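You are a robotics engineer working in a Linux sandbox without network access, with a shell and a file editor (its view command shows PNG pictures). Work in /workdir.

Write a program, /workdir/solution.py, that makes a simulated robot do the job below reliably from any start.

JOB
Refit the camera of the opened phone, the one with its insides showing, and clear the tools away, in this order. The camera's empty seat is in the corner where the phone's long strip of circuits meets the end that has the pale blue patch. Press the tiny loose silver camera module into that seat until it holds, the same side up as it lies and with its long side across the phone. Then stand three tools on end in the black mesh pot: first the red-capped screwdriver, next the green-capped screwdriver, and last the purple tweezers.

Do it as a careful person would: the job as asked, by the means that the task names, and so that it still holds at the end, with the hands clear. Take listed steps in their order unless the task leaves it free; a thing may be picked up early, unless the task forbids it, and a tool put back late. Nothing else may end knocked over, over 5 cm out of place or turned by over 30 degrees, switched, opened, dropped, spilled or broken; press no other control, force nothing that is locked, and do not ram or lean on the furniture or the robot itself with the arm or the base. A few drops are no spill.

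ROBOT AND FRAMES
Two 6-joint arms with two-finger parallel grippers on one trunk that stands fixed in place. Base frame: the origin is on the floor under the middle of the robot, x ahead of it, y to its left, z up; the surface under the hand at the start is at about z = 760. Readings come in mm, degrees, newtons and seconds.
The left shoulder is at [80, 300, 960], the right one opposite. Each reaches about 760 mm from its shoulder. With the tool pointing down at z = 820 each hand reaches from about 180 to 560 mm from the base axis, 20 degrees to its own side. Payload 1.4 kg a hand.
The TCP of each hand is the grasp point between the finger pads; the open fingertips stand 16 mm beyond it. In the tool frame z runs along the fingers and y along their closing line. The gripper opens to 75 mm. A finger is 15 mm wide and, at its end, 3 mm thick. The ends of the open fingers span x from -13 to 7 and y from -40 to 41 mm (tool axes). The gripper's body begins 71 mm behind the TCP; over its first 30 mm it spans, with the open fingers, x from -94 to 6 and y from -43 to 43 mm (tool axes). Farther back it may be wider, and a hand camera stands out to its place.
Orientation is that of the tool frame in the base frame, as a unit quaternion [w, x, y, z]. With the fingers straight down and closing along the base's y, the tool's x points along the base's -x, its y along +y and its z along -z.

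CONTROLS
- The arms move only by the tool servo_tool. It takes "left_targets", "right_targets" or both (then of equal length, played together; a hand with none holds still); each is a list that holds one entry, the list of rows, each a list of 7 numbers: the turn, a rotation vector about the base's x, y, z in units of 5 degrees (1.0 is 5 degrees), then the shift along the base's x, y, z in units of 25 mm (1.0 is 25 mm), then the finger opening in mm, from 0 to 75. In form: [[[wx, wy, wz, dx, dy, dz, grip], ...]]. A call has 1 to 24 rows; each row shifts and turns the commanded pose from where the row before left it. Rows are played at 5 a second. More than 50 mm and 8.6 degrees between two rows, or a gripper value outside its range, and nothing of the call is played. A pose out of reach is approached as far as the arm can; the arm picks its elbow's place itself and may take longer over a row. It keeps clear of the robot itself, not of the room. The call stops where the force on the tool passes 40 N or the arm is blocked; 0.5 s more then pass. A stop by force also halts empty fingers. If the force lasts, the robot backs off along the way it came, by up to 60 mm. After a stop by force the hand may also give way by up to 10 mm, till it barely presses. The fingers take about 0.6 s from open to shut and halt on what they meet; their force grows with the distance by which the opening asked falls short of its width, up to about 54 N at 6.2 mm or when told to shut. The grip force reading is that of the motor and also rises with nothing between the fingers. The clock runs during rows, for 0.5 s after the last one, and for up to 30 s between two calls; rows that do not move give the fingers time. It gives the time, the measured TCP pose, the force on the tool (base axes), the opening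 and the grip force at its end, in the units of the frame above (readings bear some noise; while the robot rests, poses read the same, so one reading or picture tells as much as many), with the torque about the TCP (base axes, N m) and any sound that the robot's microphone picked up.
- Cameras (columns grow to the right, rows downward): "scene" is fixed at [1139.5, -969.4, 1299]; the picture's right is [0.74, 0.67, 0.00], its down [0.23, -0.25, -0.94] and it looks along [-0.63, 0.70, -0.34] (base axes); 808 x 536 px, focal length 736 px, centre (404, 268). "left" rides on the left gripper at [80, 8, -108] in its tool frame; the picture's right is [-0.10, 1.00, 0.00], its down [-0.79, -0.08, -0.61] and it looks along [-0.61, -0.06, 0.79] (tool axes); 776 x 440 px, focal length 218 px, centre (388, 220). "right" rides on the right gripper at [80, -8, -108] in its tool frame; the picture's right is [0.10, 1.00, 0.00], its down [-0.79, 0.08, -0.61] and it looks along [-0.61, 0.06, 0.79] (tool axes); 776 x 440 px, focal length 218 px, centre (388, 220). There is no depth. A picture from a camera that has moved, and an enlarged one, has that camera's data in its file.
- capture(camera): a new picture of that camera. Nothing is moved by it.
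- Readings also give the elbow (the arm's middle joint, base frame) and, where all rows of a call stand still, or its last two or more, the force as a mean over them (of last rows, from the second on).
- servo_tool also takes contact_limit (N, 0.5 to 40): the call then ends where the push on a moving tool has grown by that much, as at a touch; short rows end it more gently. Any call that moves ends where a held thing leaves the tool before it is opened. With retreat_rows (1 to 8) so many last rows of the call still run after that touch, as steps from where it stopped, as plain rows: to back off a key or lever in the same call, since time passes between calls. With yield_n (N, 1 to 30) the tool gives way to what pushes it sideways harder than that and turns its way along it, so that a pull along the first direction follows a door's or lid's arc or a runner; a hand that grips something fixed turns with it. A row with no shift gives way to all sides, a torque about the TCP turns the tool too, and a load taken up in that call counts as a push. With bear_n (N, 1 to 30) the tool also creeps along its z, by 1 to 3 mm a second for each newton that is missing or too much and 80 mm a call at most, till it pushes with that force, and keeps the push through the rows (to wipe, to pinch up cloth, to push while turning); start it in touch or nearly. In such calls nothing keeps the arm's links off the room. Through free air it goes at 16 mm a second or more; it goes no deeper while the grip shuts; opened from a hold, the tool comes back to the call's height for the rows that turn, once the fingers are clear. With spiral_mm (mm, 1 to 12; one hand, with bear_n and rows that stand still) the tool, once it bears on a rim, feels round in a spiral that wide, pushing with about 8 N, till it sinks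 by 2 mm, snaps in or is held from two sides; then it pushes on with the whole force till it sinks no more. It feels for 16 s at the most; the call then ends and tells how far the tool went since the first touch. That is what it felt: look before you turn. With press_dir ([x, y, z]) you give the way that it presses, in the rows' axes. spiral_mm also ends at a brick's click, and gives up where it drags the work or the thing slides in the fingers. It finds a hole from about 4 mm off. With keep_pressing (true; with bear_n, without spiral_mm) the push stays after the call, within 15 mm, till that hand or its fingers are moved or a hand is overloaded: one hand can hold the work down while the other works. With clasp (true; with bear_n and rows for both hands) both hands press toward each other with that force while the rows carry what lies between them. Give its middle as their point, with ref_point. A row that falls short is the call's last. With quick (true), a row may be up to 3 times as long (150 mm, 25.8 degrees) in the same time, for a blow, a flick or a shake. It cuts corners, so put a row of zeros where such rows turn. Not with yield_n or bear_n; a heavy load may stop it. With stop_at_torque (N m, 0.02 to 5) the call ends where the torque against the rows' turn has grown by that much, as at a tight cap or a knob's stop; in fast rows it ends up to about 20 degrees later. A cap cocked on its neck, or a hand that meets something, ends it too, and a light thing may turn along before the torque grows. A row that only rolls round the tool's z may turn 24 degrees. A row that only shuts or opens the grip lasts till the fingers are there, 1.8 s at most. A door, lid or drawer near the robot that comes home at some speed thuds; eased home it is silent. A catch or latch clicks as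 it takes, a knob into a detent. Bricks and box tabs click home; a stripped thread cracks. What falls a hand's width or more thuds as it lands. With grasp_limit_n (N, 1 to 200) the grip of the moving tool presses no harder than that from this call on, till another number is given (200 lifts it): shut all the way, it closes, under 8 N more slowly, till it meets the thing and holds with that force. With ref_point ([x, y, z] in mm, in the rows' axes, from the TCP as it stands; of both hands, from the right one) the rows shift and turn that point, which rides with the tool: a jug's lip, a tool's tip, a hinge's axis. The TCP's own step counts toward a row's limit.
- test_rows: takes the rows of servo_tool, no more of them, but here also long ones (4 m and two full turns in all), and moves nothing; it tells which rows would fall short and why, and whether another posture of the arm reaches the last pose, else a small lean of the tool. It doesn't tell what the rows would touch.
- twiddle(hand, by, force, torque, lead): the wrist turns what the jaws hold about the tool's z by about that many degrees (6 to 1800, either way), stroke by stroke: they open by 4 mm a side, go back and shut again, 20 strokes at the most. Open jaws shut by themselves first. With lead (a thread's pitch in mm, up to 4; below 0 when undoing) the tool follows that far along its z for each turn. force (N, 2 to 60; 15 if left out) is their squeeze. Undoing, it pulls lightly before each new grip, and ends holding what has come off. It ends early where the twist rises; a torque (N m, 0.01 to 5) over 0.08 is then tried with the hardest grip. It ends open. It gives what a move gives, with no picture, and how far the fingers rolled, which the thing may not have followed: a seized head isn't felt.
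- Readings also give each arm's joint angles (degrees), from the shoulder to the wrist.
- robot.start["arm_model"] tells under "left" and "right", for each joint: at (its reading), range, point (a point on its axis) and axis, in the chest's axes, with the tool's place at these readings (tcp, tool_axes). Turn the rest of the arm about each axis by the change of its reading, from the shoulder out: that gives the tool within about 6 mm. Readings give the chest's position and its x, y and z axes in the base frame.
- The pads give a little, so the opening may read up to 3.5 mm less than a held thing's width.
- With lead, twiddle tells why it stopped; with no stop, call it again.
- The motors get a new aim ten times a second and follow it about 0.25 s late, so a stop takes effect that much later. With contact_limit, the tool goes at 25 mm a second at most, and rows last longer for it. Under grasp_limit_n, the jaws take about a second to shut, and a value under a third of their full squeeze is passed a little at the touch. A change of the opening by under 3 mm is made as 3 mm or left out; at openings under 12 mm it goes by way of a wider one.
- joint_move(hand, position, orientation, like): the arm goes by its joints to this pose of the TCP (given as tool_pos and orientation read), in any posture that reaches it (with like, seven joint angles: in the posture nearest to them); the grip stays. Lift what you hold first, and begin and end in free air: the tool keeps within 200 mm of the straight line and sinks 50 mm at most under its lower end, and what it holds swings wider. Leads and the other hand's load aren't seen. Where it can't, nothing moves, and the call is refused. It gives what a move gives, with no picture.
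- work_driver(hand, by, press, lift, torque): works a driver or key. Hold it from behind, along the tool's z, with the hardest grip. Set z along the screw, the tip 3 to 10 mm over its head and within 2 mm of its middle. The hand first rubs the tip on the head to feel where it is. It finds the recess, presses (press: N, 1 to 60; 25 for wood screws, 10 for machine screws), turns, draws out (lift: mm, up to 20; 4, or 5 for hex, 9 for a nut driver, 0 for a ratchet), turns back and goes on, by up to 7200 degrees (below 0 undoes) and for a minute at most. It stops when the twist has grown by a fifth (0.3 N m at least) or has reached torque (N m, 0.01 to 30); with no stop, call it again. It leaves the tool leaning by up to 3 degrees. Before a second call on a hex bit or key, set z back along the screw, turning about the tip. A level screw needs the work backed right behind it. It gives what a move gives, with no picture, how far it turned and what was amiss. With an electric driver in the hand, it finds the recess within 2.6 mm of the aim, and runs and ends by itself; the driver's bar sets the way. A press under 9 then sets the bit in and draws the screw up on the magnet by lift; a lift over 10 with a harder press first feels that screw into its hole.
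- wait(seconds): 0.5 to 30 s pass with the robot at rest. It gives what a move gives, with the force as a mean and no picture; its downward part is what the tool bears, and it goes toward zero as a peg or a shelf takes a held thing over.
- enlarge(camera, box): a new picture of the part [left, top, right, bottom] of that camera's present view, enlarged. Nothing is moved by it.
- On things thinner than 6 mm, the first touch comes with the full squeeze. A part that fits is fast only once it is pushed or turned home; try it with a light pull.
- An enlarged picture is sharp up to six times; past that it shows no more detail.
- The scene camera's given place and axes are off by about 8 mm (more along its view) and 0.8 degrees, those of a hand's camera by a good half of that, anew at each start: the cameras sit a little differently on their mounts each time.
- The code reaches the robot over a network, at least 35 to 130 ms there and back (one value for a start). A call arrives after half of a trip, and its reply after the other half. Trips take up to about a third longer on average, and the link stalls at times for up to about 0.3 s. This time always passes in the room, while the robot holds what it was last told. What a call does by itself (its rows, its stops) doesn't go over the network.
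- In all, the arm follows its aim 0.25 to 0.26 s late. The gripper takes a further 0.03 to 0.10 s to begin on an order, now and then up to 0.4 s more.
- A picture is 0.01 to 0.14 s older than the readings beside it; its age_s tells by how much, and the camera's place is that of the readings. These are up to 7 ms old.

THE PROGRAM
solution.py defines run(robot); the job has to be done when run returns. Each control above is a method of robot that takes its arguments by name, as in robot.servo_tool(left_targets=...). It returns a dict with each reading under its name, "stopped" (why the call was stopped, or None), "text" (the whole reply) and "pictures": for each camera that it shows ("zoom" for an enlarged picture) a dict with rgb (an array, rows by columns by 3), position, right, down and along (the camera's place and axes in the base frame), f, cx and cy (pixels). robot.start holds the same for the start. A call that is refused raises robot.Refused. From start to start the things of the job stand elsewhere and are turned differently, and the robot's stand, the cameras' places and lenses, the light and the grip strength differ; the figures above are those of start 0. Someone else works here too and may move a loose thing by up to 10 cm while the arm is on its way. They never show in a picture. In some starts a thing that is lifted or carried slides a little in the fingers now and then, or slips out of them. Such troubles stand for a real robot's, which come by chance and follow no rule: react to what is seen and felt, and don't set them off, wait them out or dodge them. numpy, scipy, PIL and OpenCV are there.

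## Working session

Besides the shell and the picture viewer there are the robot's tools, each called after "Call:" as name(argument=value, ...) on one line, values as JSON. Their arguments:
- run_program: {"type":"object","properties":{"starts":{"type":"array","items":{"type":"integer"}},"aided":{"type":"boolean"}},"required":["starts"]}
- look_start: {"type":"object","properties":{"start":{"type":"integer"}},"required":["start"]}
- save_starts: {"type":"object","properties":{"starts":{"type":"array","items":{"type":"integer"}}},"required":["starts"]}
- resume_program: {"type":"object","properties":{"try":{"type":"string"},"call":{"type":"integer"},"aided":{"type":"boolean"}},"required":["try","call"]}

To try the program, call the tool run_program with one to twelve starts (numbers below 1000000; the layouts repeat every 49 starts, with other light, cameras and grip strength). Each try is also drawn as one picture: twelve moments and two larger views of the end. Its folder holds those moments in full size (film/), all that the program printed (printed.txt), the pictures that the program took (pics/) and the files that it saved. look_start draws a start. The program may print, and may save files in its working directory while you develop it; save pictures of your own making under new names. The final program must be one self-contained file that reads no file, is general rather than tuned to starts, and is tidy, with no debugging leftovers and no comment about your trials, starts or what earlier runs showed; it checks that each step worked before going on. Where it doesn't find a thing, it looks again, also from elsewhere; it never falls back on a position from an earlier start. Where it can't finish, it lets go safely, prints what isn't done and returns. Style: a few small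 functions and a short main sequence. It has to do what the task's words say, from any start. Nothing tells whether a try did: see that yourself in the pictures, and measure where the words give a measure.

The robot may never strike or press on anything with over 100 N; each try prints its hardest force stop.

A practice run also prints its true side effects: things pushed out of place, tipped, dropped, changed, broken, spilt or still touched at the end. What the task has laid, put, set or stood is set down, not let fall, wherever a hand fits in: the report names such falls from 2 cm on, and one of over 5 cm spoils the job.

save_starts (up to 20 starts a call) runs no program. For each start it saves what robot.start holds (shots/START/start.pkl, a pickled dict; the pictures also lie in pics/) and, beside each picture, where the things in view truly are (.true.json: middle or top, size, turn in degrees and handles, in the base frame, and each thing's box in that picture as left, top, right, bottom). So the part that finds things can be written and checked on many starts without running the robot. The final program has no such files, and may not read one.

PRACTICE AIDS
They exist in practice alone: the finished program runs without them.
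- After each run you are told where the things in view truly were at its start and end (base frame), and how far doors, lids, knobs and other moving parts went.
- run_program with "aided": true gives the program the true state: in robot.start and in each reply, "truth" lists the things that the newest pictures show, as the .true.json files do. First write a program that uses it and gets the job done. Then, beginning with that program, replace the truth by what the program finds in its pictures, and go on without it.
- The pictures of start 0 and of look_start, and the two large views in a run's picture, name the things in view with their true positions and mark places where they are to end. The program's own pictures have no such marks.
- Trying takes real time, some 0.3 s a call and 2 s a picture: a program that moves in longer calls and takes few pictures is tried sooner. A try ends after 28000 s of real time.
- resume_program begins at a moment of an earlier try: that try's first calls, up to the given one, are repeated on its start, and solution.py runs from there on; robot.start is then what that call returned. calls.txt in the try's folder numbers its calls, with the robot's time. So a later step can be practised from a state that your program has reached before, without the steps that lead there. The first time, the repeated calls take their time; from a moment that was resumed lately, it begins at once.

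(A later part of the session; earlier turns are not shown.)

Call:
run_program(starts=[201,202,203,204,205,206,207,208,210,211,212,213])

```text
start 201: the program ran to its end; ended at 625 s after 429 calls; force stops 0; side effects: none; picture: runs/022_start201/film.png
truly, at the start (base frame, mm): opened phone middle [328.0, -150.0, 763.0], turned 87.0 degrees; red-capped screwdriver middle [428.0, -267.0, 766.0], turned 87.0 degrees; pen pot middle [588.0, -185.0, 809.0], turned 89.0 degrees; green-capped screwdriver middle [432.0, -310.0, 766.0], turned 87.0 degrees; purple tweezers middle [553.0, -313.0, 766.0], turned 39.0 degrees; steel pry card middle [413.0, -310.0, 760.0], turned -138.0 degrees; green swivel cap middle [493.0, -302.0, 770.0], turned to -2.9 degrees (shut 0.0, open 360.0); red swivel cap middle [489.0, -259.0, 770.0], turned to -2.9 degrees (shut 0.0, open 360.0); heating plate switch middle [413.0, -418.0, 780.0], turned to -11.0 degrees (shut -11.0, open 11.0); steel tweezers leg middle [498.0, -329.0, 763.0], turned to -0.0 degrees (shut 0.0, open 1.0); steel tweezers middle [493.0, -325.0, 763.0], turned -154.0 degrees; purple tweezers leg middle [549.0, -313.0, 766.0], turned to -0.0 degrees (shut 0.0, open 1.0); opened phone side key middle [288.0, -188.0, 764.0], slid to -0.0 (shut 0.0, open 1.0); camera module middle [490.0, -170.0, 761.0], turned -82.0 degrees; tape roll middle [566.0, -370.0, 770.0], turned -160.0 degrees; bubble wrap middle [582.0, -366.0, 761.0], its own corners [[533.0, -314.0, 761.0], [527.0, -410.0, 761.0], [631.0, -418.0, 761.0], [637.0, -322.0, 761.0]], 100% lying open
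truly, at the end (base frame, mm): opened phone middle [328.0, -150.0, 763.0], turned 87.0 degrees; red-capped screwdriver middle [589.0, -165.0, 820.0], turned -143.0 degrees; pen pot middle [588.0, -185.0, 809.0], turned 89.0 degrees; green-capped screwdriver middle [590.0, -180.0, 813.0], turned 57.0 degrees; purple tweezers middle [588.0, -190.0, 819.0], turned -150.0 degrees; steel pry card middle [413.0, -310.0, 760.0], turned -138.0 degrees; heating plate switch middle [413.0, -418.0, 780.0], turned to -11.0 degrees (shut -11.0, open 11.0); camera module middle [306.0, -218.0, 763.0], turned -92.0 degrees; steel tweezers leg middle [498.0, -329.0, 763.0], turned to -0.0 degrees (shut 0.0, open 1.0); steel tweezers middle [493.0, -325.0, 763.0], turned -154.0 degrees; white phone middle [456.0, 79.0, 765.0], turned -85.0 degrees; yellowed phone case middle [456.0, 79.0, 765.0], turned -85.0 degrees; red swivel cap middle [589.0, -145.0, 879.0], turned to 6.3 degrees (shut 0.0, open 360.0); purple tweezers leg middle [590.0, -191.0, 821.0], turned to -0.0 degrees (shut 0.0, open 1.0); tape roll middle [567.0, -371.0, 770.0], turned -161.0 degrees; green swivel cap middle [625.0, -186.0, 864.0], turned to -18.2 degrees (shut 0.0, open 360.0)
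truly, parts that move: green swivel cap turns from 0 (shut) to 360 (open) degrees: -2.9 at the start, -18.2 to -1.1 on the way, -18.2 at the end; red swivel cap turns from 0 (shut) to 360 (open) degrees: -2.9 at the start, -4.8 to 6.9 on the way, 6.3 at the end; heating plate switch turns from -11 (shut) to 11 (open) degrees: -11 at the start, -11 to -11 on the way, -11 at the end; steel tweezers leg turns from 0 (shut) to 1 (open) degrees: -0 at the start, -0 to -0 on the way, -0 at the end; purple tweezers leg turns from 0 (shut) to 1 (open) degrees: -0 at the start, -0 to 1.1 on the way, -0 at the end; opened phone side key slides from 0 (shut) to 1 (open) mm: -0 at the start, -0 to -0 on the way, -0 at the end; heating plate dial turns from 0 (shut) to 240 (open) degrees: 0 at the start, 0 to 0 on the way, 0 at the end; white phone side key slides from 0 (shut) to 1 (open) mm: -0 at the start, -0 to -0 on the way, -0 at the end
the camera module is not where it should be
the purple tweezers is not where it should be
The job is done.

start 202: the program ran to its end; ended at 624 s after 453 calls; force stops 0; side effects: pen pot was pushed out of place; picture: runs/022_start202/film.png
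truly, at the start (base frame, mm): opened phone middle [464.0, -142.0, 763.0], turned -83.0 degrees; red-capped screwdriver middle [478.0, -267.0, 766.0], turned 87.0 degrees; pen pot middle [649.0, -185.0, 809.0], turned -96.0 degrees; green-capped screwdriver middle [482.0, -310.0, 766.0], turned 87.0 degrees; purple tweezers middle [650.0, -269.0, 764.0], turned -3.0 degrees; steel pry card middle [463.0, -310.0, 760.0], turned -138.0 degrees; heating plate switch middle [463.0, -418.0, 780.0], turned to -11.0 degrees (shut -11.0, open 11.0); green swivel cap middle [543.0, -302.0, 770.0], turned to -2.9 degrees (shut 0.0, open 360.0); red swivel cap middle [539.0, -259.0, 770.0], turned to -2.9 degrees (shut 0.0, open 360.0); steel tweezers leg middle [548.0, -329.0, 763.0], turned to -0.0 degrees (shut 0.0, open 1.0); steel tweezers middle [543.0, -325.0, 763.0], turned -154.0 degrees; tape roll middle [616.0, -370.0, 770.0], turned -160.0 degrees; heating plate dial middle [464.0, -541.0, 788.0], turned to 0.0 degrees (shut 0.0, open 240.0); bubble wrap middle [632.0, -366.0, 761.0], its own corners [[583.0, -314.0, 761.0], [577.0, -410.0, 761.0], [680.0, -418.0, 761.0], [687.0, -322.0, 761.0]], 100% lying open; white phone middle [506.0, 79.0, 765.0], turned -85.0 degrees; yellowed phone case middle [506.0, 79.0, 765.0], turned -85.0 degrees
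truly, at the end (base frame, mm): opened phone middle [464.0, -142.0, 763.0], turned -83.0 degrees; red-capped screwdriver middle [618.0, -127.0, 815.0], turned -179.0 degrees; pen pot middle [613.0, -122.0, 809.0], turned -132.0 degrees; green-capped screwdriver middle [606.0, -126.0, 813.0], turned -84.0 degrees; purple tweezers middle [601.0, -131.0, 824.0], turned -171.0 degrees; steel pry card middle [463.0, -310.0, 760.0], turned -138.0 degrees; heating plate switch middle [463.0, -418.0, 780.0], turned to -11.0 degrees (shut -11.0, open 11.0); steel tweezers leg middle [548.0, -329.0, 763.0], turned to -0.0 degrees (shut 0.0, open 1.0); steel tweezers middle [543.0, -325.0, 763.0], turned -154.0 degrees; white phone middle [506.0, 79.0, 765.0], turned -85.0 degrees; yellowed phone case middle [506.0, 79.0, 765.0], turned -85.0 degrees; camera module middle [475.0, -72.0, 763.0], turned 90.0 degrees; green swivel cap middle [626.0, -155.0, 864.0], turned to 2.9 degrees (shut 0.0, open 360.0); purple tweezers leg middle [603.0, -133.0, 826.0], turned to -0.0 degrees (shut 0.0, open 1.0); tape roll middle [616.0, -370.0, 770.0], turned -160.0 degrees; heating plate dial middle [464.0, -541.0, 788.0], turned to 0.0 degrees (shut 0.0, open 240.0)
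truly, parts that move: heating plate switch turns from -11 (shut) to 11 (open) degrees: -11 at the start, -11 to -11 on the way, -11 at the end; green swivel cap turns from 0 (shut) to 360 (open) degrees: -2.9 at the start, -2.9 to 2.9 on the way, 2.9 at the end; red swivel cap turns from 0 (shut) to 360 (open) degrees: -2.9 at the start, -15.4 to -2.6 on the way, -14.6 at the end; steel tweezers leg turns from 0 (shut) to 1 (open) degrees: -0 at the start, -0 to -0 on the way, -0 at the end; heating plate dial turns from 0 (shut) to 240 (open) degrees: 0 at the start, 0 to 0 on the way, 0 at the end; white phone side key slides from 0 (shut) to 1 (open) mm: -0 at the start, -0 to -0 on the way, -0 at the end; purple tweezers leg turns from 0 (shut) to 1 (open) degrees: -0 at the start, -0 to 0.5 on the way, -0 at the end; cracked black phone side key slides from 0 (shut) to 1 (open) mm: -0 at the start, -0 to -0 on the way, -0 at the end
the green-capped screwdriver is not to be seen
the green-capped screwdriver is not to be seen
the green-capped screwdriver is not to be seen
the green-capped screwdriver is not to be seen
the green-capped screwdriver is not to be seen
The job is done.

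start 203: the program ran to its end; ended at 447 s after 316 calls; force stops 0; side effects: none; picture: runs/022_start203/film.png
truly, at the start (base frame, mm): opened phone middle [368.0, -156.0, 763.0], turned -44.0 degrees; red-capped screwdriver middle [428.0, -267.0, 766.0], turned 87.0 degrees; pen pot middle [591.0, -202.0, 809.0], turned -64.0 degrees; green-capped screwdriver middle [432.0, -310.0, 766.0], turned 87.0 degrees; purple tweezers middle [429.0, -377.0, 764.0], turned -173.0 degrees; steel pry card middle [413.0, -310.0, 760.0], turned -138.0 degrees; purple tweezers leg middle [432.0, -380.0, 764.0], turned to -0.0 degrees (shut 0.0, open 1.0); green swivel cap middle [493.0, -302.0, 770.0], turned to -2.9 degrees (shut 0.0, open 360.0); red swivel cap middle [489.0, -259.0, 770.0], turned to -2.9 degrees (shut 0.0, open 360.0); heating plate switch middle [413.0, -418.0, 780.0], turned to -11.0 degrees (shut -11.0, open 11.0); steel tweezers leg middle [498.0, -329.0, 763.0], turned to -0.0 degrees (shut 0.0, open 1.0); steel tweezers middle [493.0, -325.0, 763.0], turned -154.0 degrees; camera module middle [490.0, -170.0, 761.0], turned -82.0 degrees; tape roll middle [566.0, -370.0, 770.0], turned -160.0 degrees; bubble wrap middle [582.0, -366.0, 761.0], its own corners [[533.0, -314.0, 761.0], [527.0, -410.0, 761.0], [630.0, -418.0, 761.0], [637.0, -322.0, 761.0]], 100% lying open; screen heating plate middle [511.0, -494.0, 771.0], turned -93.0 degrees
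truly, at the end (base frame, mm): opened phone middle [368.0, -156.0, 763.0], turned -44.0 degrees; red-capped screwdriver middle [603.0, -184.0, 820.0], turned 60.0 degrees; pen pot middle [592.0, -201.0, 809.0], turned -64.0 degrees; green-capped screwdriver middle [597.0, -198.0, 813.0], turned 34.0 degrees; purple tweezers middle [589.0, -201.0, 818.0], turned 176.0 degrees; steel pry card middle [413.0, -310.0, 760.0], turned -138.0 degrees; heating plate switch middle [413.0, -418.0, 780.0], turned to -11.0 degrees (shut -11.0, open 11.0); steel tweezers leg middle [498.0, -329.0, 763.0], turned to -0.0 degrees (shut 0.0, open 1.0); steel tweezers middle [493.0, -325.0, 763.0], turned -154.0 degrees; purple tweezers leg middle [591.0, -204.0, 821.0], turned to -0.0 degrees (shut 0.0, open 1.0); green swivel cap middle [622.0, -222.0, 864.0], turned to -8.7 degrees (shut 0.0, open 360.0); white phone middle [456.0, 79.0, 765.0], turned -85.0 degrees; yellowed phone case middle [456.0, 79.0, 765.0], turned -85.0 degrees; tape roll middle [566.0, -370.0, 770.0], turned -160.0 degrees; red swivel cap middle [615.0, -169.0, 879.0], turned to -0.9 degrees (shut 0.0, open 360.0); camera module middle [331.0, -95.0, 763.0], turned 136.0 degrees
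truly, parts that move: purple tweezers leg turns from 0 (shut) to 1 (open) degrees: -0 at the start, -0 to 0.3 on the way, -0 at the end; green swivel cap turns from 0 (shut) to 360 (open) degrees: -2.9 at the start, -8.7 to -2.9 on the way, -8.7 at the end; red swivel cap turns from 0 (shut) to 360 (open) degrees: -2.9 at the start, -4 to -0.9 on the way, -0.9 at the end; heating plate switch turns from -11 (shut) to 11 (open) degrees: -11 at the start, -11 to -11 on the way, -11 at the end; steel tweezers leg turns from 0 (shut) to 1 (open) degrees: -0 at the start, -0 to -0 on the way, -0 at the end; heating plate dial turns from 0 (shut) to 240 (open) degrees: 0 at the start, 0 to 0 on the way, 0 at the end; opened phone side key slides from 0 (shut) to 1 (open) mm: -0 at the start, -0 to -0 on the way, -0 at the end; cracked black phone side key slides from 0 (shut) to 1 (open) mm: -0 at the start, -0 to -0 on the way, -0 at the end
The job is done.

start 204: the program ran to its end; ended at 515 s after 387 calls; force stops 0; side effects: none; picture: runs/022_start204/film.png
truly, at the start (base frame, mm): opened phone middle [440.0, -205.0, 763.0], turned 102.0 degrees; red-capped screwdriver middle [478.0, -317.0, 766.0], turned 87.0 degrees; pen pot middle [629.0, -153.0, 809.0], turned -99.0 degrees; green-capped screwdriver middle [482.0, -360.0, 766.0], turned 87.0 degrees; purple tweezers middle [603.0, -363.0, 766.0], turned 39.0 degrees; opened phone side key middle [411.0, -252.0, 764.0], slid to -0.0 (shut 0.0, open 1.0); steel pry card middle [463.0, -360.0, 760.0], turned -138.0 degrees; red swivel cap middle [539.0, -309.0, 770.0], turned to -2.9 degrees (shut 0.0, open 360.0); green swivel cap middle [543.0, -352.0, 770.0], turned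 to -2.9 degrees (shut 0.0, open 360.0); camera module middle [540.0, -220.0, 761.0], turned -82.0 degrees; heating plate switch middle [463.0, -468.0, 780.0], turned to -11.0 degrees (shut -11.0, open 11.0); steel tweezers leg middle [548.0, -379.0, 763.0], turned to -0.0 degrees (shut 0.0, open 1.0); steel tweezers middle [543.0, -375.0, 763.0], turned -154.0 degrees; purple tweezers leg middle [599.0, -363.0, 766.0], turned to -0.0 degrees (shut 0.0, open 1.0); tape roll middle [616.0, -420.0, 770.0], turned -160.0 degrees; bubble wrap middle [632.0, -416.0, 761.0], its own corners [[583.0, -364.0, 761.0], [577.0, -460.0, 761.0], [681.0, -468.0, 761.0], [687.0, -372.0, 761.0]], 100% lying open
truly, at the end (base frame, mm): opened phone middle [440.0, -206.0, 763.0], turned 102.0 degrees; red-capped screwdriver middle [635.0, -154.0, 813.0], turned -102.0 degrees; pen pot middle [630.0, -152.0, 809.0], turned -99.0 degrees; green-capped screwdriver middle [626.0, -163.0, 813.0], turned 39.0 degrees; purple tweezers middle [627.0, -152.0, 819.0], turned 174.0 degrees; camera module middle [435.0, -277.0, 763.0], turned -78.0 degrees; steel pry card middle [463.0, -360.0, 760.0], turned -138.0 degrees; heating plate switch middle [463.0, -468.0, 780.0], turned to -11.0 degrees (shut -11.0, open 11.0); steel tweezers leg middle [548.0, -379.0, 763.0], turned to -0.0 degrees (shut 0.0, open 1.0); steel tweezers middle [543.0, -375.0, 763.0], turned -153.0 degrees; white phone middle [506.0, 29.0, 765.0], turned -85.0 degrees; yellowed phone case middle [506.0, 29.0, 765.0], turned -85.0 degrees; purple tweezers leg middle [629.0, -155.0, 821.0], turned to 0.0 degrees (shut 0.0, open 1.0); green swivel cap middle [659.0, -174.0, 864.0], turned to -3.1 degrees (shut 0.0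, open 360.0); tape roll middle [616.0, -420.0, 770.0], turned -160.0 degrees; cracked black phone middle [505.0, -54.0, 764.0], turned -88.0 degrees
truly, parts that move: opened phone side key slides from 0 (shut) to 1 (open) mm: -0 at the start, -0 to -0 on the way, -0 at the end; red swivel cap turns from 0 (shut) to 360 (open) degrees: -2.9 at the start, -2.9 to 38.8 on the way, 35.4 at the end; green swivel cap turns from 0 (shut) to 360 (open) degrees: -2.9 at the start, -7.8 to -2.9 on the way, -3.1 at the end; heating plate switch turns from -11 (shut) to 11 (open) degrees: -11 at the start, -11 to -11 on the way, -11 at the end; steel tweezers leg turns from 0 (shut) to 1 (open) degrees: -0 at the start, -0 to -0 on the way, -0 at the end; purple tweezers leg turns from 0 (shut) to 1 (open) degrees: -0 at the start, -0 to 1.1 on the way, 0 at the end; heating plate dial turns from 0 (shut) to 240 (open) degrees: 0 at the start, 0 to 0 on the way, 0 at the end; cracked black phone side key slides from 0 (shut) to 1 (open) mm: -0 at the start, -0 to -0 on the way, -0 at the end
The job is done.

start 205: the program ran to its end; ended at 494 s after 354 calls; force stops 0; side effects: none; picture: runs/022_start205/film.png
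truly, at the start (base frame, mm): opened phone middle [383.0, -153.0, 763.0], turned 54.0 degrees; red-capped screwdriver middle [428.0, -267.0, 766.0], turned 87.0 degrees; pen pot middle [584.0, -135.0, 809.0], turned 149.0 degrees; green-capped screwdriver middle [432.0, -310.0, 766.0], turned 87.0 degrees; purple tweezers middle [553.0, -313.0, 766.0], turned 39.0 degrees; steel pry card middle [413.0, -310.0, 760.0], turned -138.0 degrees; green swivel cap middle [493.0, -302.0, 770.0], turned to -2.9 degrees (shut 0.0, open 360.0); red swivel cap middle [489.0, -259.0, 770.0], turned to -2.9 degrees (shut 0.0, open 360.0); heating plate switch middle [413.0, -418.0, 780.0], turned to -11.0 degrees (shut -11.0, open 11.0); steel tweezers leg middle [498.0, -329.0, 763.0], turned to -0.0 degrees (shut 0.0, open 1.0); steel tweezers middle [493.0, -325.0, 763.0], turned -154.0 degrees; purple tweezers leg middle [549.0, -313.0, 766.0], turned to -0.0 degrees (shut 0.0, open 1.0); camera module middle [490.0, -170.0, 761.0], turned -82.0 degrees; tape roll middle [566.0, -370.0, 770.0], turned -160.0 degrees; bubble wrap middle [582.0, -366.0, 761.0], its own corners [[533.0, -314.0, 761.0], [527.0, -410.0, 761.0], [631.0, -418.0, 761.0], [637.0, -322.0, 761.0]], 100% lying open; screen heating plate middle [511.0, -494.0, 771.0], turned -93.0 degrees
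truly, at the end (base frame, mm): opened phone middle [383.0, -153.0, 763.0], turned 54.0 degrees; red-capped screwdriver middle [591.0, -117.0, 819.0], turned 52.0 degrees; pen pot middle [584.0, -134.0, 809.0], turned 149.0 degrees; green-capped screwdriver middle [582.0, -142.0, 813.0], turned 45.0 degrees; purple tweezers middle [591.0, -131.0, 818.0], turned -154.0 degrees; steel pry card middle [413.0, -310.0, 760.0], turned -138.0 degrees; heating plate switch middle [413.0, -418.0, 780.0], turned to -11.0 degrees (shut -11.0, open 11.0); steel tweezers leg middle [498.0, -329.0, 763.0], turned to -0.0 degrees (shut 0.0, open 1.0); steel tweezers middle [493.0, -325.0, 763.0], turned -154.0 degrees; camera module middle [328.0, -197.0, 763.0], turned -127.0 degrees; white phone middle [456.0, 79.0, 765.0], turned -85.0 degrees; yellowed phone case middle [456.0, 79.0, 765.0], turned -85.0 degrees; tape roll middle [566.0, -370.0, 770.0], turned -160.0 degrees; bubble wrap middle [582.0, -366.0, 761.0], its own corners [[533.0, -314.0, 761.0], [527.0, -410.0, 761.0], [630.0, -418.0, 761.0], [637.0, -322.0, 761.0]], 100% lying open; green swivel cap middle [616.0, -150.0, 864.0], turned to -3.4 degrees (shut 0.0, open 360.0); heating plate dial middle [414.0, -541.0, 788.0], turned to 0.0 degrees (shut 0.0, open 240.0)
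truly, parts that move: green swivel cap turns from 0 (shut) to 360 (open) degrees: -2.9 at the start, -4.9 to 0.7 on the way, -3.4 at the end; red swivel cap turns from 0 (shut) to 360 (open) degrees: -2.9 at the start, -4.3 to -2.9 on the way, -4.2 at the end; heating plate switch turns from -11 (shut) to 11 (open) degrees: -11 at the start, -11 to -11 on the way, -11 at the end; steel tweezers leg turns from 0 (shut) to 1 (open) degrees: -0 at the start, -0 to -0 on the way, -0 at the end; purple tweezers leg turns from 0 (shut) to 1 (open) degrees: -0 at the start, -0 to 1.1 on the way, -0 at the end; heating plate dial turns from 0 (shut) to 240 (open) degrees: 0 at the start, 0 to 0 on the way, 0 at the end; white phone side key slides from 0 (shut) to 1 (open) mm: -0 at the start, -0 to -0 on the way, -0 at the end; opened phone side key slides from 0 (shut) to 1 (open) mm: -0 at the start, -0 to -0 on the way, -0 at the end
The job is done.

start 206: the program ran to its end; ended at 477 s after 357 calls; force stops 0; side effects: none; picture: runs/022_start206/film.png
truly, at the start (base frame, mm): opened phone middle [402.0, -142.0, 763.0], turned -85.0 degrees; red-capped screwdriver middle [428.0, -267.0, 766.0], turned 87.0 degrees; pen pot middle [568.0, -186.0, 809.0], turned 127.0 degrees; green-capped screwdriver middle [432.0, -310.0, 766.0], turned 87.0 degrees; purple tweezers middle [410.0, -370.0, 764.0], turned -166.0 degrees; steel pry card middle [413.0, -310.0, 760.0], turned -138.0 degrees; purple tweezers leg middle [414.0, -372.0, 764.0], turned to -0.0 degrees (shut 0.0, open 1.0); green swivel cap middle [493.0, -302.0, 770.0], turned to -2.9 degrees (shut 0.0, open 360.0); red swivel cap middle [489.0, -259.0, 770.0], turned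 to -2.9 degrees (shut 0.0, open 360.0); heating plate switch middle [413.0, -418.0, 780.0], turned to -11.0 degrees (shut -11.0, open 11.0); steel tweezers leg middle [498.0, -329.0, 763.0], turned to -0.0 degrees (shut 0.0, open 1.0); steel tweezers middle [493.0, -325.0, 763.0], turned -154.0 degrees; camera module middle [490.0, -170.0, 761.0], turned -82.0 degrees; tape roll middle [566.0, -370.0, 770.0], turned -160.0 degrees; bubble wrap middle [582.0, -366.0, 761.0], its own corners [[533.0, -314.0, 761.0], [527.0, -410.0, 761.0], [630.0, -418.0, 761.0], [637.0, -322.0, 761.0]], 100% lying open; screen heating plate middle [511.0, -494.0, 771.0], turned -93.0 degrees
truly, at the end (base frame, mm): opened phone middle [402.0, -142.0, 763.0], turned -85.0 degrees; red-capped screwdriver middle [573.0, -175.0, 816.0], turned 111.0 degrees; pen pot middle [569.0, -185.0, 809.0], turned 127.0 degrees; green-capped screwdriver middle [565.0, -191.0, 813.0], turned 91.0 degrees; purple tweezers middle [581.0, -188.0, 820.0], turned -152.0 degrees; steel pry card middle [413.0, -310.0, 760.0], turned -138.0 degrees; heating plate switch middle [413.0, -418.0, 780.0], turned to -11.0 degrees (shut -11.0, open 11.0); steel tweezers leg middle [500.0, -329.0, 763.0], turned to -0.0 degrees (shut 0.0, open 1.0); steel tweezers middle [495.0, -325.0, 763.0], turned -154.0 degrees; green swivel cap middle [596.0, -208.0, 864.0], turned to -0.6 degrees (shut 0.0, open 360.0); white phone middle [456.0, 79.0, 765.0], turned -85.0 degrees; yellowed phone case middle [456.0, 79.0, 765.0], turned -85.0 degrees; red swivel cap middle [586.0, -150.0, 872.0], turned to 24.2 degrees (shut 0.0, open 360.0); purple tweezers leg middle [584.0, -189.0, 822.0], turned to -0.0 degrees (shut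 0.0, open 1.0); tape roll middle [566.0, -370.0, 770.0], turned -160.0 degrees; bubble wrap middle [582.0, -366.0, 761.0], its own corners [[533.0, -314.0, 761.0], [527.0, -410.0, 761.0], [631.0, -418.0, 761.0], [637.0, -322.0, 761.0]], 100% lying open
truly, parts that move: purple tweezers leg turns from 0 (shut) to 1 (open) degrees: -0 at the start, -0 to 0.4 on the way, -0 at the end; green swivel cap turns from 0 (shut) to 360 (open) degrees: -2.9 at the start, -12.4 to -0.6 on the way, -0.6 at the end; red swivel cap turns from 0 (shut) to 360 (open) degrees: -2.9 at the start, -12.1 to 24.2 on the way, 24.2 at the end; heating plate switch turns from -11 (shut) to 11 (open) degrees: -11 at the start, -11 to -11 on the way, -11 at the end; steel tweezers leg turns from 0 (shut) to 1 (open) degrees: -0 at the start, -0 to -0 on the way, -0 at the end; heating plate dial turns from 0 (shut) to 240 (open) degrees: 0 at the start, 0 to 0 on the way, 0 at the end; cracked black phone side key slides from 0 (shut) to 1 (open) mm: -0 at the start, -0 to -0 on the way, -0 at the end; white phone side key slides from 0 (shut) to 1 (open) mm: -0 at the start, -0 to -0 on the way, -0 at the end
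The job is done.

start 207: the program ran to its end; ended at 642 s after 482 calls; force stops 0; side effects: rear camera tipped; picture: runs/022_start207/film.png
truly, at the start (base frame, mm): opened phone middle [387.0, -155.0, 763.0], turned 0.0 degrees; red-capped screwdriver middle [378.0, -317.0, 766.0], turned 87.0 degrees; pen pot middle [542.0, -241.0, 809.0], turned -39.0 degrees; green-capped screwdriver middle [382.0, -360.0, 766.0], turned 87.0 degrees; purple tweezers middle [373.0, -416.0, 764.0], turned 180.0 degrees; red swivel cap middle [439.0, -309.0, 770.0], turned to -2.9 degrees (shut 0.0, open 360.0); green swivel cap middle [443.0, -352.0, 770.0], turned to -2.9 degrees (shut 0.0, open 360.0); steel pry card middle [363.0, -360.0, 760.0], turned -138.0 degrees; steel tweezers middle [443.0, -375.0, 763.0], turned -154.0 degrees; steel tweezers leg middle [448.0, -379.0, 763.0], turned to -0.0 degrees (shut 0.0, open 1.0); camera module middle [440.0, -220.0, 761.0], turned -82.0 degrees; purple tweezers leg middle [375.0, -419.0, 764.0], turned to -0.0 degrees (shut 0.0, open 1.0); heating plate switch middle [363.0, -468.0, 780.0], turned to -11.0 degrees (shut -11.0, open 11.0); tape roll middle [516.0, -420.0, 770.0], turned -160.0 degrees; bubble wrap middle [532.0, -416.0, 761.0], its own corners [[483.0, -364.0, 761.0], [477.0, -460.0, 761.0], [580.0, -468.0, 761.0], [587.0, -372.0, 761.0]], 100% lying open; cracked black phone middle [405.0, -54.0, 764.0], turned -88.0 degrees
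truly, at the end (base frame, mm): opened phone middle [387.0, -155.0, 763.0], turned 0.0 degrees; red-capped screwdriver middle [378.0, -317.0, 766.0], turned 87.0 degrees; pen pot middle [542.0, -241.0, 809.0], turned -39.0 degrees; green-capped screwdriver middle [382.0, -360.0, 766.0], turned 87.0 degrees; purple tweezers middle [373.0, -416.0, 764.0], turned 180.0 degrees; red swivel cap middle [439.0, -309.0, 770.0], turned to -2.9 degrees (shut 0.0, open 360.0); green swivel cap middle [443.0, -352.0, 770.0], turned to -2.9 degrees (shut 0.0, open 360.0); steel pry card middle [363.0, -360.0, 760.0], turned -138.0 degrees; steel tweezers middle [443.0, -375.0, 763.0], turned -154.0 degrees; steel tweezers leg middle [448.0, -379.0, 763.0], turned to -0.0 degrees (shut 0.0, open 1.0); purple tweezers leg middle [375.0, -419.0, 764.0], turned to -0.0 degrees (shut 0.0, open 1.0); camera module middle [316.0, -181.0, 768.0], turned -144.0 degrees; heating plate switch middle [363.0, -468.0, 780.0], turned to -11.0 degrees (shut -11.0, open 11.0); tape roll middle [516.0, -420.0, 770.0], turned -160.0 degrees; bubble wrap middle [532.0, -416.0, 761.0], its own corners [[483.0, -364.0, 761.0], [477.0, -460.0, 761.0], [580.0, -468.0, 761.0], [587.0, -372.0, 761.0]], 100% lying open; white phone middle [406.0, 29.0, 765.0], turned -85.0 degrees
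truly, parts that move: red swivel cap turns from 0 (shut) to 360 (open) degrees: -2.9 at the start, -2.9 to -2.9 on the way, -2.9 at the end; green swivel cap turns from 0 (shut) to 360 (open) degrees: -2.9 at the start, -2.9 to -2.9 on the way, -2.9 at the end; steel tweezers leg turns from 0 (shut) to 1 (open) degrees: -0 at the start, -0 to -0 on the way, -0 at the end; purple tweezers leg turns from 0 (shut) to 1 (open) degrees: -0 at the start, -0 to -0 on the way, -0 at the end; heating plate switch turns from -11 (shut) to 11 (open) degrees: -11 at the start, -11 to -11 on the way, -11 at the end; cracked black phone side key slides from 0 (shut) to 1 (open) mm: -0 at the start, -0 to -0 on the way, -0 at the end; white phone side key slides from 0 (shut) to 1 (open) mm: -0 at the start, -0 to -0 on the way, -0 at the end; heating plate dial turns from 0 (shut) to 240 (open) degrees: 0 at the start, 0 to 0 on the way, 0 at the end
stopped in row 20 (right hand): the held thing left the tool
the camera module is not to be seen
the camera module is not to be seen
the camera module is not to be seen
the camera module is not to be seen
the camera module is not to be seen
the camera module is not to be seen
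the camera module is not to be seen
the camera module is not to be seen
the camera module is not to be seen
the camera module is not to be seen
the camera module is not to be seen
the camera module is not to be seen
the camera module is not to be seen
Not done: refit the camera; stand the red-capped screwdriver in the pot; stand the green-capped screwdriver in the pot; stand the purple tweezers in the pot

start 208: the program ran to its end; ended at 784 s after 529 calls; force stops 0; side effects: none; picture: runs/022_start208/film.png
truly, at the start (base frame, mm): opened phone middle [326.0, -203.0, 763.0], turned 110.0 degrees; red-capped screwdriver middle [378.0, -317.0, 766.0], turned 87.0 degrees; pen pot middle [519.0, -222.0, 809.0], turned 29.0 degrees; green-capped screwdriver middle [382.0, -360.0, 766.0], turned 87.0 degrees; purple tweezers middle [503.0, -363.0, 766.0], turned 39.0 degrees; red swivel cap middle [439.0, -309.0, 770.0], turned to -2.9 degrees (shut 0.0, open 360.0); green swivel cap middle [443.0, -352.0, 770.0], turned to -2.9 degrees (shut 0.0, open 360.0); steel pry card middle [363.0, -360.0, 760.0], turned -138.0 degrees; steel tweezers middle [443.0, -375.0, 763.0], turned -154.0 degrees; steel tweezers leg middle [448.0, -379.0, 763.0], turned to -0.0 degrees (shut 0.0, open 1.0); camera module middle [440.0, -220.0, 761.0], turned -82.0 degrees; opened phone side key middle [304.0, -254.0, 764.0], slid to -0.0 (shut 0.0, open 1.0); purple tweezers leg middle [499.0, -363.0, 766.0], turned to -0.0 degrees (shut 0.0, open 1.0); heating plate switch middle [363.0, -468.0, 780.0], turned to -11.0 degrees (shut -11.0, open 11.0); tape roll middle [516.0, -420.0, 770.0], turned -160.0 degrees; bubble wrap middle [532.0, -416.0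, 761.0], its own corners [[483.0, -364.0, 761.0], [477.0, -460.0, 761.0], [581.0, -468.0, 761.0], [587.0, -372.0, 761.0]], 100% lying open
truly, at the end (base frame, mm): opened phone middle [326.0, -203.0, 763.0], turned 110.0 degrees; red-capped screwdriver middle [378.0, -317.0, 766.0], turned 87.0 degrees; pen pot middle [519.0, -222.0, 809.0], turned 29.0 degrees; green-capped screwdriver middle [382.0, -360.0, 766.0], turned 87.0 degrees; purple tweezers middle [503.0, -363.0, 766.0], turned 39.0 degrees; red swivel cap middle [439.0, -309.0, 770.0], turned to -2.9 degrees (shut 0.0, open 360.0); green swivel cap middle [443.0, -352.0, 770.0], turned to -2.9 degrees (shut 0.0, open 360.0); camera module middle [378.0, -223.0, 766.0], turned -66.0 degrees; steel pry card middle [363.0, -360.0, 760.0], turned -138.0 degrees; steel tweezers middle [443.0, -375.0, 763.0], turned -154.0 degrees; steel tweezers leg middle [448.0, -379.0, 763.0], turned to -0.0 degrees (shut 0.0, open 1.0); opened phone side key middle [304.0, -254.0, 764.0], slid to -0.0 (shut 0.0, open 1.0); purple tweezers leg middle [499.0, -363.0, 766.0], turned to -0.0 degrees (shut 0.0, open 1.0); heating plate switch middle [363.0, -468.0, 780.0], turned to -11.0 degrees (shut -11.0, open 11.0); tape roll middle [516.0, -420.0, 770.0], turned -160.0 degrees; bubble wrap middle [532.0, -416.0, 761.0], its own corners [[483.0, -364.0, 761.0], [477.0, -460.0, 761.0], [581.0, -468.0, 761.0], [587.0, -372.0, 761.0]], 100% lying open
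truly, parts that move: red swivel cap turns from 0 (shut) to 360 (open) degrees: -2.9 at the start, -2.9 to -2.9 on the way, -2.9 at the end; green swivel cap turns from 0 (shut) to 360 (open) degrees: -2.9 at the start, -2.9 to -2.9 on the way, -2.9 at the end; steel tweezers leg turns from 0 (shut) to 1 (open) degrees: -0 at the start, -0 to -0 on the way, -0 at the end; opened phone side key slides from 0 (shut) to 1 (open) mm: -0 at the start, -0 to -0 on the way, -0 at the end; purple tweezers leg turns from 0 (shut) to 1 (open) degrees: -0 at the start, -0 to -0 on the way, -0 at the end; heating plate switch turns from -11 (shut) to 11 (open) degrees: -11 at the start, -11 to -11 on the way, -11 at the end; white phone side key slides from 0 (shut) to 1 (open) mm: -0 at the start, -0 to -0 on the way, -0 at the end; cracked black phone side key slides from 0 (shut) to 1 (open) mm: -0 at the start, -0 to -0 on the way, -0 at the end
stopped in row 11 (right hand): the held thing left the tool
the camera module is not where it should be
the camera module is not where it should be
the camera module is not where it should be
the camera module is not where it should be
the camera module is not where it should be
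the camera module is not where it should be
the camera module is not where it should be
the camera module is not where it should be
the camera module is not where it should be
the camera module is not where it should be
the camera module is not where it should be
the camera module is not where it should be
Not done: refit the camera; stand the red-capped screwdriver in the pot; stand the green-capped screwdriver in the pot; stand the purple tweezers in the pot

start 210: the program ran to its end; ended at 737 s after 483 calls; force stops 0; side effects: rear camera tipped; picture: runs/022_start210/film.png
truly, at the start (base frame, mm): opened phone middle [379.0, -145.0, 763.0], turned 84.0 degrees; red-capped screwdriver middle [478.0, -267.0, 766.0], turned 87.0 degrees; pen pot middle [627.0, -181.0, 809.0], turned 10.0 degrees; green-capped screwdriver middle [482.0, -310.0, 766.0], turned 87.0 degrees; purple tweezers middle [603.0, -313.0, 766.0], turned 39.0 degrees; steel pry card middle [463.0, -310.0, 760.0], turned -138.0 degrees; heating plate switch middle [463.0, -418.0, 780.0], turned to -11.0 degrees (shut -11.0, open 11.0); opened phone side key middle [337.0, -181.0, 764.0], slid to -0.0 (shut 0.0, open 1.0); green swivel cap middle [543.0, -302.0, 770.0], turned to -2.9 degrees (shut 0.0, open 360.0); red swivel cap middle [539.0, -259.0, 770.0], turned to -2.9 degrees (shut 0.0, open 360.0); steel tweezers leg middle [548.0, -329.0, 763.0], turned to -0.0 degrees (shut 0.0, open 1.0); steel tweezers middle [543.0, -325.0, 763.0], turned -154.0 degrees; camera module middle [540.0, -170.0, 761.0], turned -82.0 degrees; purple tweezers leg middle [599.0, -313.0, 766.0], turned to -0.0 degrees (shut 0.0, open 1.0); tape roll middle [616.0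, -370.0, 770.0], turned -160.0 degrees; heating plate dial middle [464.0, -541.0, 788.0], turned to 0.0 degrees (shut 0.0, open 240.0)
truly, at the end (base frame, mm): opened phone middle [378.0, -145.0, 763.0], turned 83.0 degrees; red-capped screwdriver middle [478.0, -267.0, 766.0], turned 87.0 degrees; pen pot middle [627.0, -181.0, 809.0], turned 10.0 degrees; green-capped screwdriver middle [482.0, -310.0, 766.0], turned 87.0 degrees; purple tweezers middle [603.0, -313.0, 766.0], turned 39.0 degrees; steel pry card middle [463.0, -310.0, 760.0], turned -138.0 degrees; heating plate switch middle [463.0, -418.0, 780.0], turned to -11.0 degrees (shut -11.0, open 11.0); camera module middle [477.0, -209.0, 765.0], turned 167.0 degrees; green swivel cap middle [543.0, -302.0, 770.0], turned to -2.9 degrees (shut 0.0, open 360.0); red swivel cap middle [539.0, -259.0, 770.0], turned to -2.9 degrees (shut 0.0, open 360.0); steel tweezers leg middle [548.0, -329.0, 763.0], turned to -0.0 degrees (shut 0.0, open 1.0); steel tweezers middle [543.0, -325.0, 763.0], turned -154.0 degrees; white phone middle [506.0, 79.0, 765.0], turned -85.0 degrees; yellowed phone case middle [506.0, 79.0, 765.0], turned -85.0 degrees; purple tweezers leg middle [599.0, -313.0, 766.0], turned to -0.0 degrees (shut 0.0, open 1.0); heating plate dial middle [464.0, -541.0, 788.0], turned to 0.0 degrees (shut 0.0, open 240.0)
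truly, parts that move: heating plate switch turns from -11 (shut) to 11 (open) degrees: -11 at the start, -11 to -11 on the way, -11 at the end; opened phone side key slides from 0 (shut) to 1 (open) mm: -0 at the start, -0 to -0 on the way, -0 at the end; green swivel cap turns from 0 (shut) to 360 (open) degrees: -2.9 at the start, -2.9 to -2.9 on the way, -2.9 at the end; red swivel cap turns from 0 (shut) to 360 (open) degrees: -2.9 at the start, -2.9 to -2.9 on the way, -2.9 at the end; steel tweezers leg turns from 0 (shut) to 1 (open) degrees: -0 at the start, -0 to -0 on the way, -0 at the end; purple tweezers leg turns from 0 (shut) to 1 (open) degrees: -0 at the start, -0 to -0 on the way, -0 at the end; heating plate dial turns from 0 (shut) to 240 (open) degrees: 0 at the start, 0 to 0 on the way, 0 at the end; cracked black phone side key slides from 0 (shut) to 1 (open) mm: -0 at the start, -0 to -0 on the way, -0 at the end
the camera module is not where it should be
the camera module is not where it should be
stopped in row 1 (right hand): the held thing left the tool
the camera module is not to be seen
the camera module is not to be seen
the camera module is not to be seen
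the camera module is not to be seen
the camera module is not to be seen
the camera module is not to be seen
the camera module is not to be seen
the camera module is not to be seen
the camera module is not to be seen
the camera module is not to be seen
Not done: refit the camera; stand the red-capped screwdriver in the pot; stand the green-capped screwdriver in the pot; stand the purple tweezers in the pot

start 211: the program ran to its end; ended at 768 s after 563 calls; force stops 0; side effects: steel tweezers tipped; steel tweezers was pushed out of place; picture: runs/022_start211/film.png
truly, at the start (base frame, mm): opened phone middle [373.0, -187.0, 763.0], turned -179.0 degrees; red-capped screwdriver middle [428.0, -267.0, 766.0], turned 87.0 degrees; pen pot middle [598.0, -196.0, 809.0], turned -165.0 degrees; green-capped screwdriver middle [432.0, -310.0, 766.0], turned 87.0 degrees; purple tweezers middle [553.0, -313.0, 766.0], turned 39.0 degrees; steel pry card middle [413.0, -310.0, 760.0], turned -138.0 degrees; green swivel cap middle [493.0, -302.0, 770.0], turned to -2.9 degrees (shut 0.0, open 360.0); red swivel cap middle [489.0, -259.0, 770.0], turned to -2.9 degrees (shut 0.0, open 360.0); heating plate switch middle [413.0, -418.0, 780.0], turned to -11.0 degrees (shut -11.0, open 11.0); steel tweezers leg middle [498.0, -329.0, 763.0], turned to -0.0 degrees (shut 0.0, open 1.0); steel tweezers middle [493.0, -325.0, 763.0], turned -154.0 degrees; purple tweezers leg middle [549.0, -313.0, 766.0], turned to -0.0 degrees (shut 0.0, open 1.0); camera module middle [490.0, -170.0, 761.0], turned -82.0 degrees; tape roll middle [566.0, -370.0, 770.0], turned -160.0 degrees; bubble wrap middle [582.0, -366.0, 761.0], its own corners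 [[533.0, -314.0, 761.0], [527.0, -410.0, 761.0], [631.0, -418.0, 761.0], [637.0, -322.0, 761.0]], 100% lying open; screen heating plate middle [511.0, -494.0, 771.0], turned -93.0 degrees
truly, at the end (base frame, mm): opened phone middle [373.0, -187.0, 763.0], turned -179.0 degrees; red-capped screwdriver middle [614.0, -182.0, 820.0], turned 114.0 degrees; pen pot middle [599.0, -196.0, 809.0], turned -165.0 degrees; green-capped screwdriver middle [603.0, -189.0, 813.0], turned 65.0 degrees; purple tweezers middle [597.0, -197.0, 818.0], turned -142.0 degrees; steel pry card middle [413.0, -311.0, 760.0], turned -138.0 degrees; opened phone side key middle [414.0, -224.0, 764.0], slid to -0.0 (shut 0.0, open 1.0); heating plate switch middle [413.0, -419.0, 780.0], turned to -11.0 degrees (shut -11.0, open 11.0); steel tweezers leg middle [488.0, -327.0, 763.0], turned to -0.0 degrees (shut 0.0, open 1.0); camera module middle [442.0, -204.0, 763.0], turned 179.0 degrees; steel tweezers middle [487.0, -333.0, 763.0], turned -164.0 degrees; white phone middle [456.0, 79.0, 765.0], turned -85.0 degrees; yellowed phone case middle [456.0, 79.0, 765.0], turned -85.0 degrees; tape roll middle [566.0, -370.0, 770.0], turned -160.0 degrees; purple tweezers leg middle [600.0, -199.0, 821.0], turned to -0.0 degrees (shut 0.0, open 1.0); green swivel cap middle [633.0, -207.0, 864.0], turned to 12.6 degrees (shut 0.0, open 360.0)
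truly, parts that move: green swivel cap turns from 0 (shut) to 360 (open) degrees: -2.9 at the start, -3.2 to 16.8 on the way, 12.6 at the end; red swivel cap turns from 0 (shut) to 360 (open) degrees: -2.9 at the start, -6 to -1.8 on the way, -4.8 at the end; heating plate switch turns from -11 (shut) to 11 (open) degrees: -11 at the start, -11 to -11 on the way, -11 at the end; steel tweezers leg turns from 0 (shut) to 1 (open) degrees: -0 at the start, -0 to -0 on the way, -0 at the end; purple tweezers leg turns from 0 (shut) to 1 (open) degrees: -0 at the start, -0 to 1.1 on the way, -0 at the end; heating plate dial turns from 0 (shut) to 240 (open) degrees: 0 at the start, 0 to 0 on the way, 0 at the end; opened phone side key slides from 0 (shut) to 1 (open) mm: -0 at the start, -0 to -0 on the way, -0 at the end; cracked black phone side key slides from 0 (shut) to 1 (open) mm: -0 at the start, -0 to -0 on the way, -0 at the end
stopped in row 1 (right hand): the held thing left the tool
stopped in row 1 (right hand): the held thing left the tool
stopped in row 9 (right hand): the held thing left the tool
the purple tweezers is not where it should be
The job is done.

start 212: the program ran to its end; ended at 497 s after 353 calls; force stops 0; side effects: none; picture: runs/022_start212/film.png
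truly, at the start (base frame, mm): opened phone middle [338.0, -156.0, 763.0], turned -80.0 degrees; red-capped screwdriver middle [378.0, -267.0, 766.0], turned 87.0 degrees; pen pot middle [522.0, -117.0, 809.0], turned -71.0 degrees; green-capped screwdriver middle [382.0, -310.0, 766.0], turned 87.0 degrees; purple tweezers middle [503.0, -313.0, 766.0], turned 39.0 degrees; green swivel cap middle [443.0, -302.0, 770.0], turned to -2.9 degrees (shut 0.0, open 360.0); red swivel cap middle [439.0, -259.0, 770.0], turned to -2.9 degrees (shut 0.0, open 360.0); steel pry card middle [363.0, -310.0, 760.0], turned -138.0 degrees; steel tweezers leg middle [448.0, -329.0, 763.0], turned to -0.0 degrees (shut 0.0, open 1.0); steel tweezers middle [443.0, -325.0, 763.0], turned -154.0 degrees; purple tweezers leg middle [499.0, -313.0, 766.0], turned to -0.0 degrees (shut 0.0, open 1.0); heating plate switch middle [363.0, -418.0, 780.0], turned to -11.0 degrees (shut -11.0, open 11.0); tape roll middle [516.0, -370.0, 770.0], turned -160.0 degrees; camera module middle [440.0, -170.0, 761.0], turned -82.0 degrees; bubble wrap middle [532.0, -366.0, 761.0], its own corners [[483.0, -314.0, 761.0], [477.0, -410.0, 761.0], [581.0, -418.0, 761.0], [587.0, -322.0, 761.0]], 100% lying open; screen heating plate middle [461.0, -494.0, 771.0], turned -93.0 degrees
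truly, at the end (base frame, mm): opened phone middle [338.0, -156.0, 763.0], turned -80.0 degrees; red-capped screwdriver middle [535.0, -102.0, 820.0], turned 125.0 degrees; pen pot middle [523.0, -117.0, 809.0], turned -71.0 degrees; green-capped screwdriver middle [526.0, -113.0, 813.0], turned -40.0 degrees; purple tweezers middle [519.0, -117.0, 818.0], turned -158.0 degrees; steel pry card middle [363.0, -310.0, 760.0], turned -138.0 degrees; steel tweezers leg middle [445.0, -331.0, 763.0], turned to -0.0 degrees (shut 0.0, open 1.0); steel tweezers middle [440.0, -327.0, 763.0], turned -154.0 degrees; heating plate switch middle [363.0, -418.0, 780.0], turned to -11.0 degrees (shut -11.0, open 11.0); tape roll middle [516.0, -370.0, 770.0], turned -160.0 degrees; bubble wrap middle [532.0, -366.0, 761.0], its own corners [[483.0, -314.0, 761.0], [477.0, -410.0, 761.0], [580.0, -418.0, 761.0], [587.0, -322.0, 761.0]], 100% lying open; white phone middle [406.0, 79.0, 765.0], turned -85.0 degrees; yellowed phone case middle [406.0, 79.0, 765.0], turned -85.0 degrees; purple tweezers leg middle [522.0, -119.0, 821.0], turned to -0.0 degrees (shut 0.0, open 1.0); green swivel cap middle [558.0, -124.0, 865.0], turned to -3.4 degrees (shut 0.0, open 360.0); lid middle [530.0, 73.0, 852.0], turned 14.0 degrees
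truly, parts that move: green swivel cap turns from 0 (shut) to 360 (open) degrees: -2.9 at the start, -4.2 to 0.9 on the way, -3.4 at the end; red swivel cap turns from 0 (shut) to 360 (open) degrees: -2.9 at the start, -7.1 to 1.2 on the way, -6.2 at the end; steel tweezers leg turns from 0 (shut) to 1 (open) degrees: -0 at the start, -0 to -0 on the way, -0 at the end; purple tweezers leg turns from 0 (shut) to 1 (open) degrees: -0 at the start, -0 to 1.1 on the way, -0 at the end; heating plate switch turns from -11 (shut) to 11 (open) degrees: -11 at the start, -11 to -11 on the way, -11 at the end; heating plate dial turns from 0 (shut) to 240 (open) degrees: 0 at the start, 0 to 0 on the way, 0 at the end; opened phone side key slides from 0 (shut) to 1 (open) mm: -0 at the start, -0 to -0 on the way, -0 at the end; cracked black phone side key slides from 0 (shut) to 1 (open) mm: -0 at the start, -0 to -0 on the way, -0 at the end
The job is done.

start 213: the program ran to its end; ended at 597 s after 431 calls; force stops 0; side effects: none; picture: runs/022_start213/film.png
truly, at the start (base frame, mm): opened phone middle [414.0, -192.0, 763.0], turned -83.0 degrees; red-capped screwdriver middle [428.0, -317.0, 766.0], turned 87.0 degrees; pen pot middle [579.0, -197.0, 809.0], turned 47.0 degrees; green-capped screwdriver middle [432.0, -360.0, 766.0], turned 87.0 degrees; purple tweezers middle [553.0, -363.0, 766.0], turned 39.0 degrees; steel pry card middle [413.0, -360.0, 760.0], turned -138.0 degrees; red swivel cap middle [489.0, -309.0, 770.0], turned to -2.9 degrees (shut 0.0, open 360.0); green swivel cap middle [493.0, -352.0, 770.0], turned to -2.9 degrees (shut 0.0, open 360.0); camera module middle [490.0, -220.0, 761.0], turned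 -82.0 degrees; steel tweezers leg middle [498.0, -379.0, 763.0], turned to -0.0 degrees (shut 0.0, open 1.0); steel tweezers middle [493.0, -375.0, 763.0], turned -154.0 degrees; heating plate switch middle [413.0, -468.0, 780.0], turned to -11.0 degrees (shut -11.0, open 11.0); purple tweezers leg middle [549.0, -363.0, 766.0], turned to -0.0 degrees (shut 0.0, open 1.0); tape roll middle [566.0, -420.0, 770.0], turned -160.0 degrees; bubble wrap middle [582.0, -416.0, 761.0], its own corners [[533.0, -364.0, 761.0], [527.0, -460.0, 761.0], [631.0, -468.0, 761.0], [637.0, -372.0, 761.0]], 100% lying open; cracked black phone middle [455.0, -54.0, 764.0], turned -88.0 degrees
truly, at the end (base frame, mm): opened phone middle [413.0, -191.0, 763.0], turned -83.0 degrees; red-capped screwdriver middle [577.0, -247.0, 820.0], turned 34.0 degrees; pen pot middle [564.0, -261.0, 809.0], turned 48.0 degrees; green-capped screwdriver middle [568.0, -259.0, 813.0], turned 87.0 degrees; purple tweezers middle [561.0, -257.0, 818.0], turned -157.0 degrees; steel pry card middle [413.0, -360.0, 760.0], turned -138.0 degrees; purple tweezers leg middle [563.0, -254.0, 819.0], turned to -0.0 degrees (shut 0.0, open 1.0); green swivel cap middle [591.0, -286.0, 864.0], turned to -18.2 degrees (shut 0.0, open 360.0); steel tweezers leg middle [498.0, -379.0, 763.0], turned to -0.0 degrees (shut 0.0, open 1.0); steel tweezers middle [493.0, -375.0, 763.0], turned -154.0 degrees; red swivel cap middle [590.0, -232.0, 879.0], turned to 1.0 degrees (shut 0.0, open 360.0); heating plate switch middle [413.0, -468.0, 780.0], turned to -11.0 degrees (shut -11.0, open 11.0); camera module middle [423.0, -121.0, 763.0], turned 96.0 degrees; tape roll middle [566.0, -420.0, 770.0], turned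 -160.0 degrees; white phone middle [456.0, 29.0, 765.0], turned -85.0 degrees; bubble wrap middle [582.0, -416.0, 761.0], its own corners [[533.0, -365.0, 761.0], [527.0, -460.0, 761.0], [631.0, -468.0, 761.0], [637.0, -372.0, 761.0]], 100% lying open
truly, parts that move: red swivel cap turns from 0 (shut) to 360 (open) degrees: -2.9 at the start, -3.9 to 1.2 on the way, 1 at the end; green swivel cap turns from 0 (shut) to 360 (open) degrees: -2.9 at the start, -18.2 to -2.9 on the way, -18.2 at the end; steel tweezers leg turns from 0 (shut) to 1 (open) degrees: -0 at the start, -0 to -0 on the way, -0 at the end; heating plate switch turns from -11 (shut) to 11 (open) degrees: -11 at the start, -11 to -11 on the way, -11 at the end; purple tweezers leg turns from 0 (shut) to 1 (open) degrees: -0 at the start, -0 to 1.1 on the way, -0 at the end; heating plate dial turns from 0 (shut) to 240 (open) degrees: 0 at the start, 0 to 0 on the way, 0 at the end; white phone side key slides from 0 (shut) to 1 (open) mm: -0 at the start, -0 to -0 on the way, -0 at the end; opened phone side key slides from 0 (shut) to 1 (open) mm: -0 at the start, -0 to -0 on the way, -0 at the end
stopped in row 5 (right hand): the held thing left the tool
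The job is done.
```

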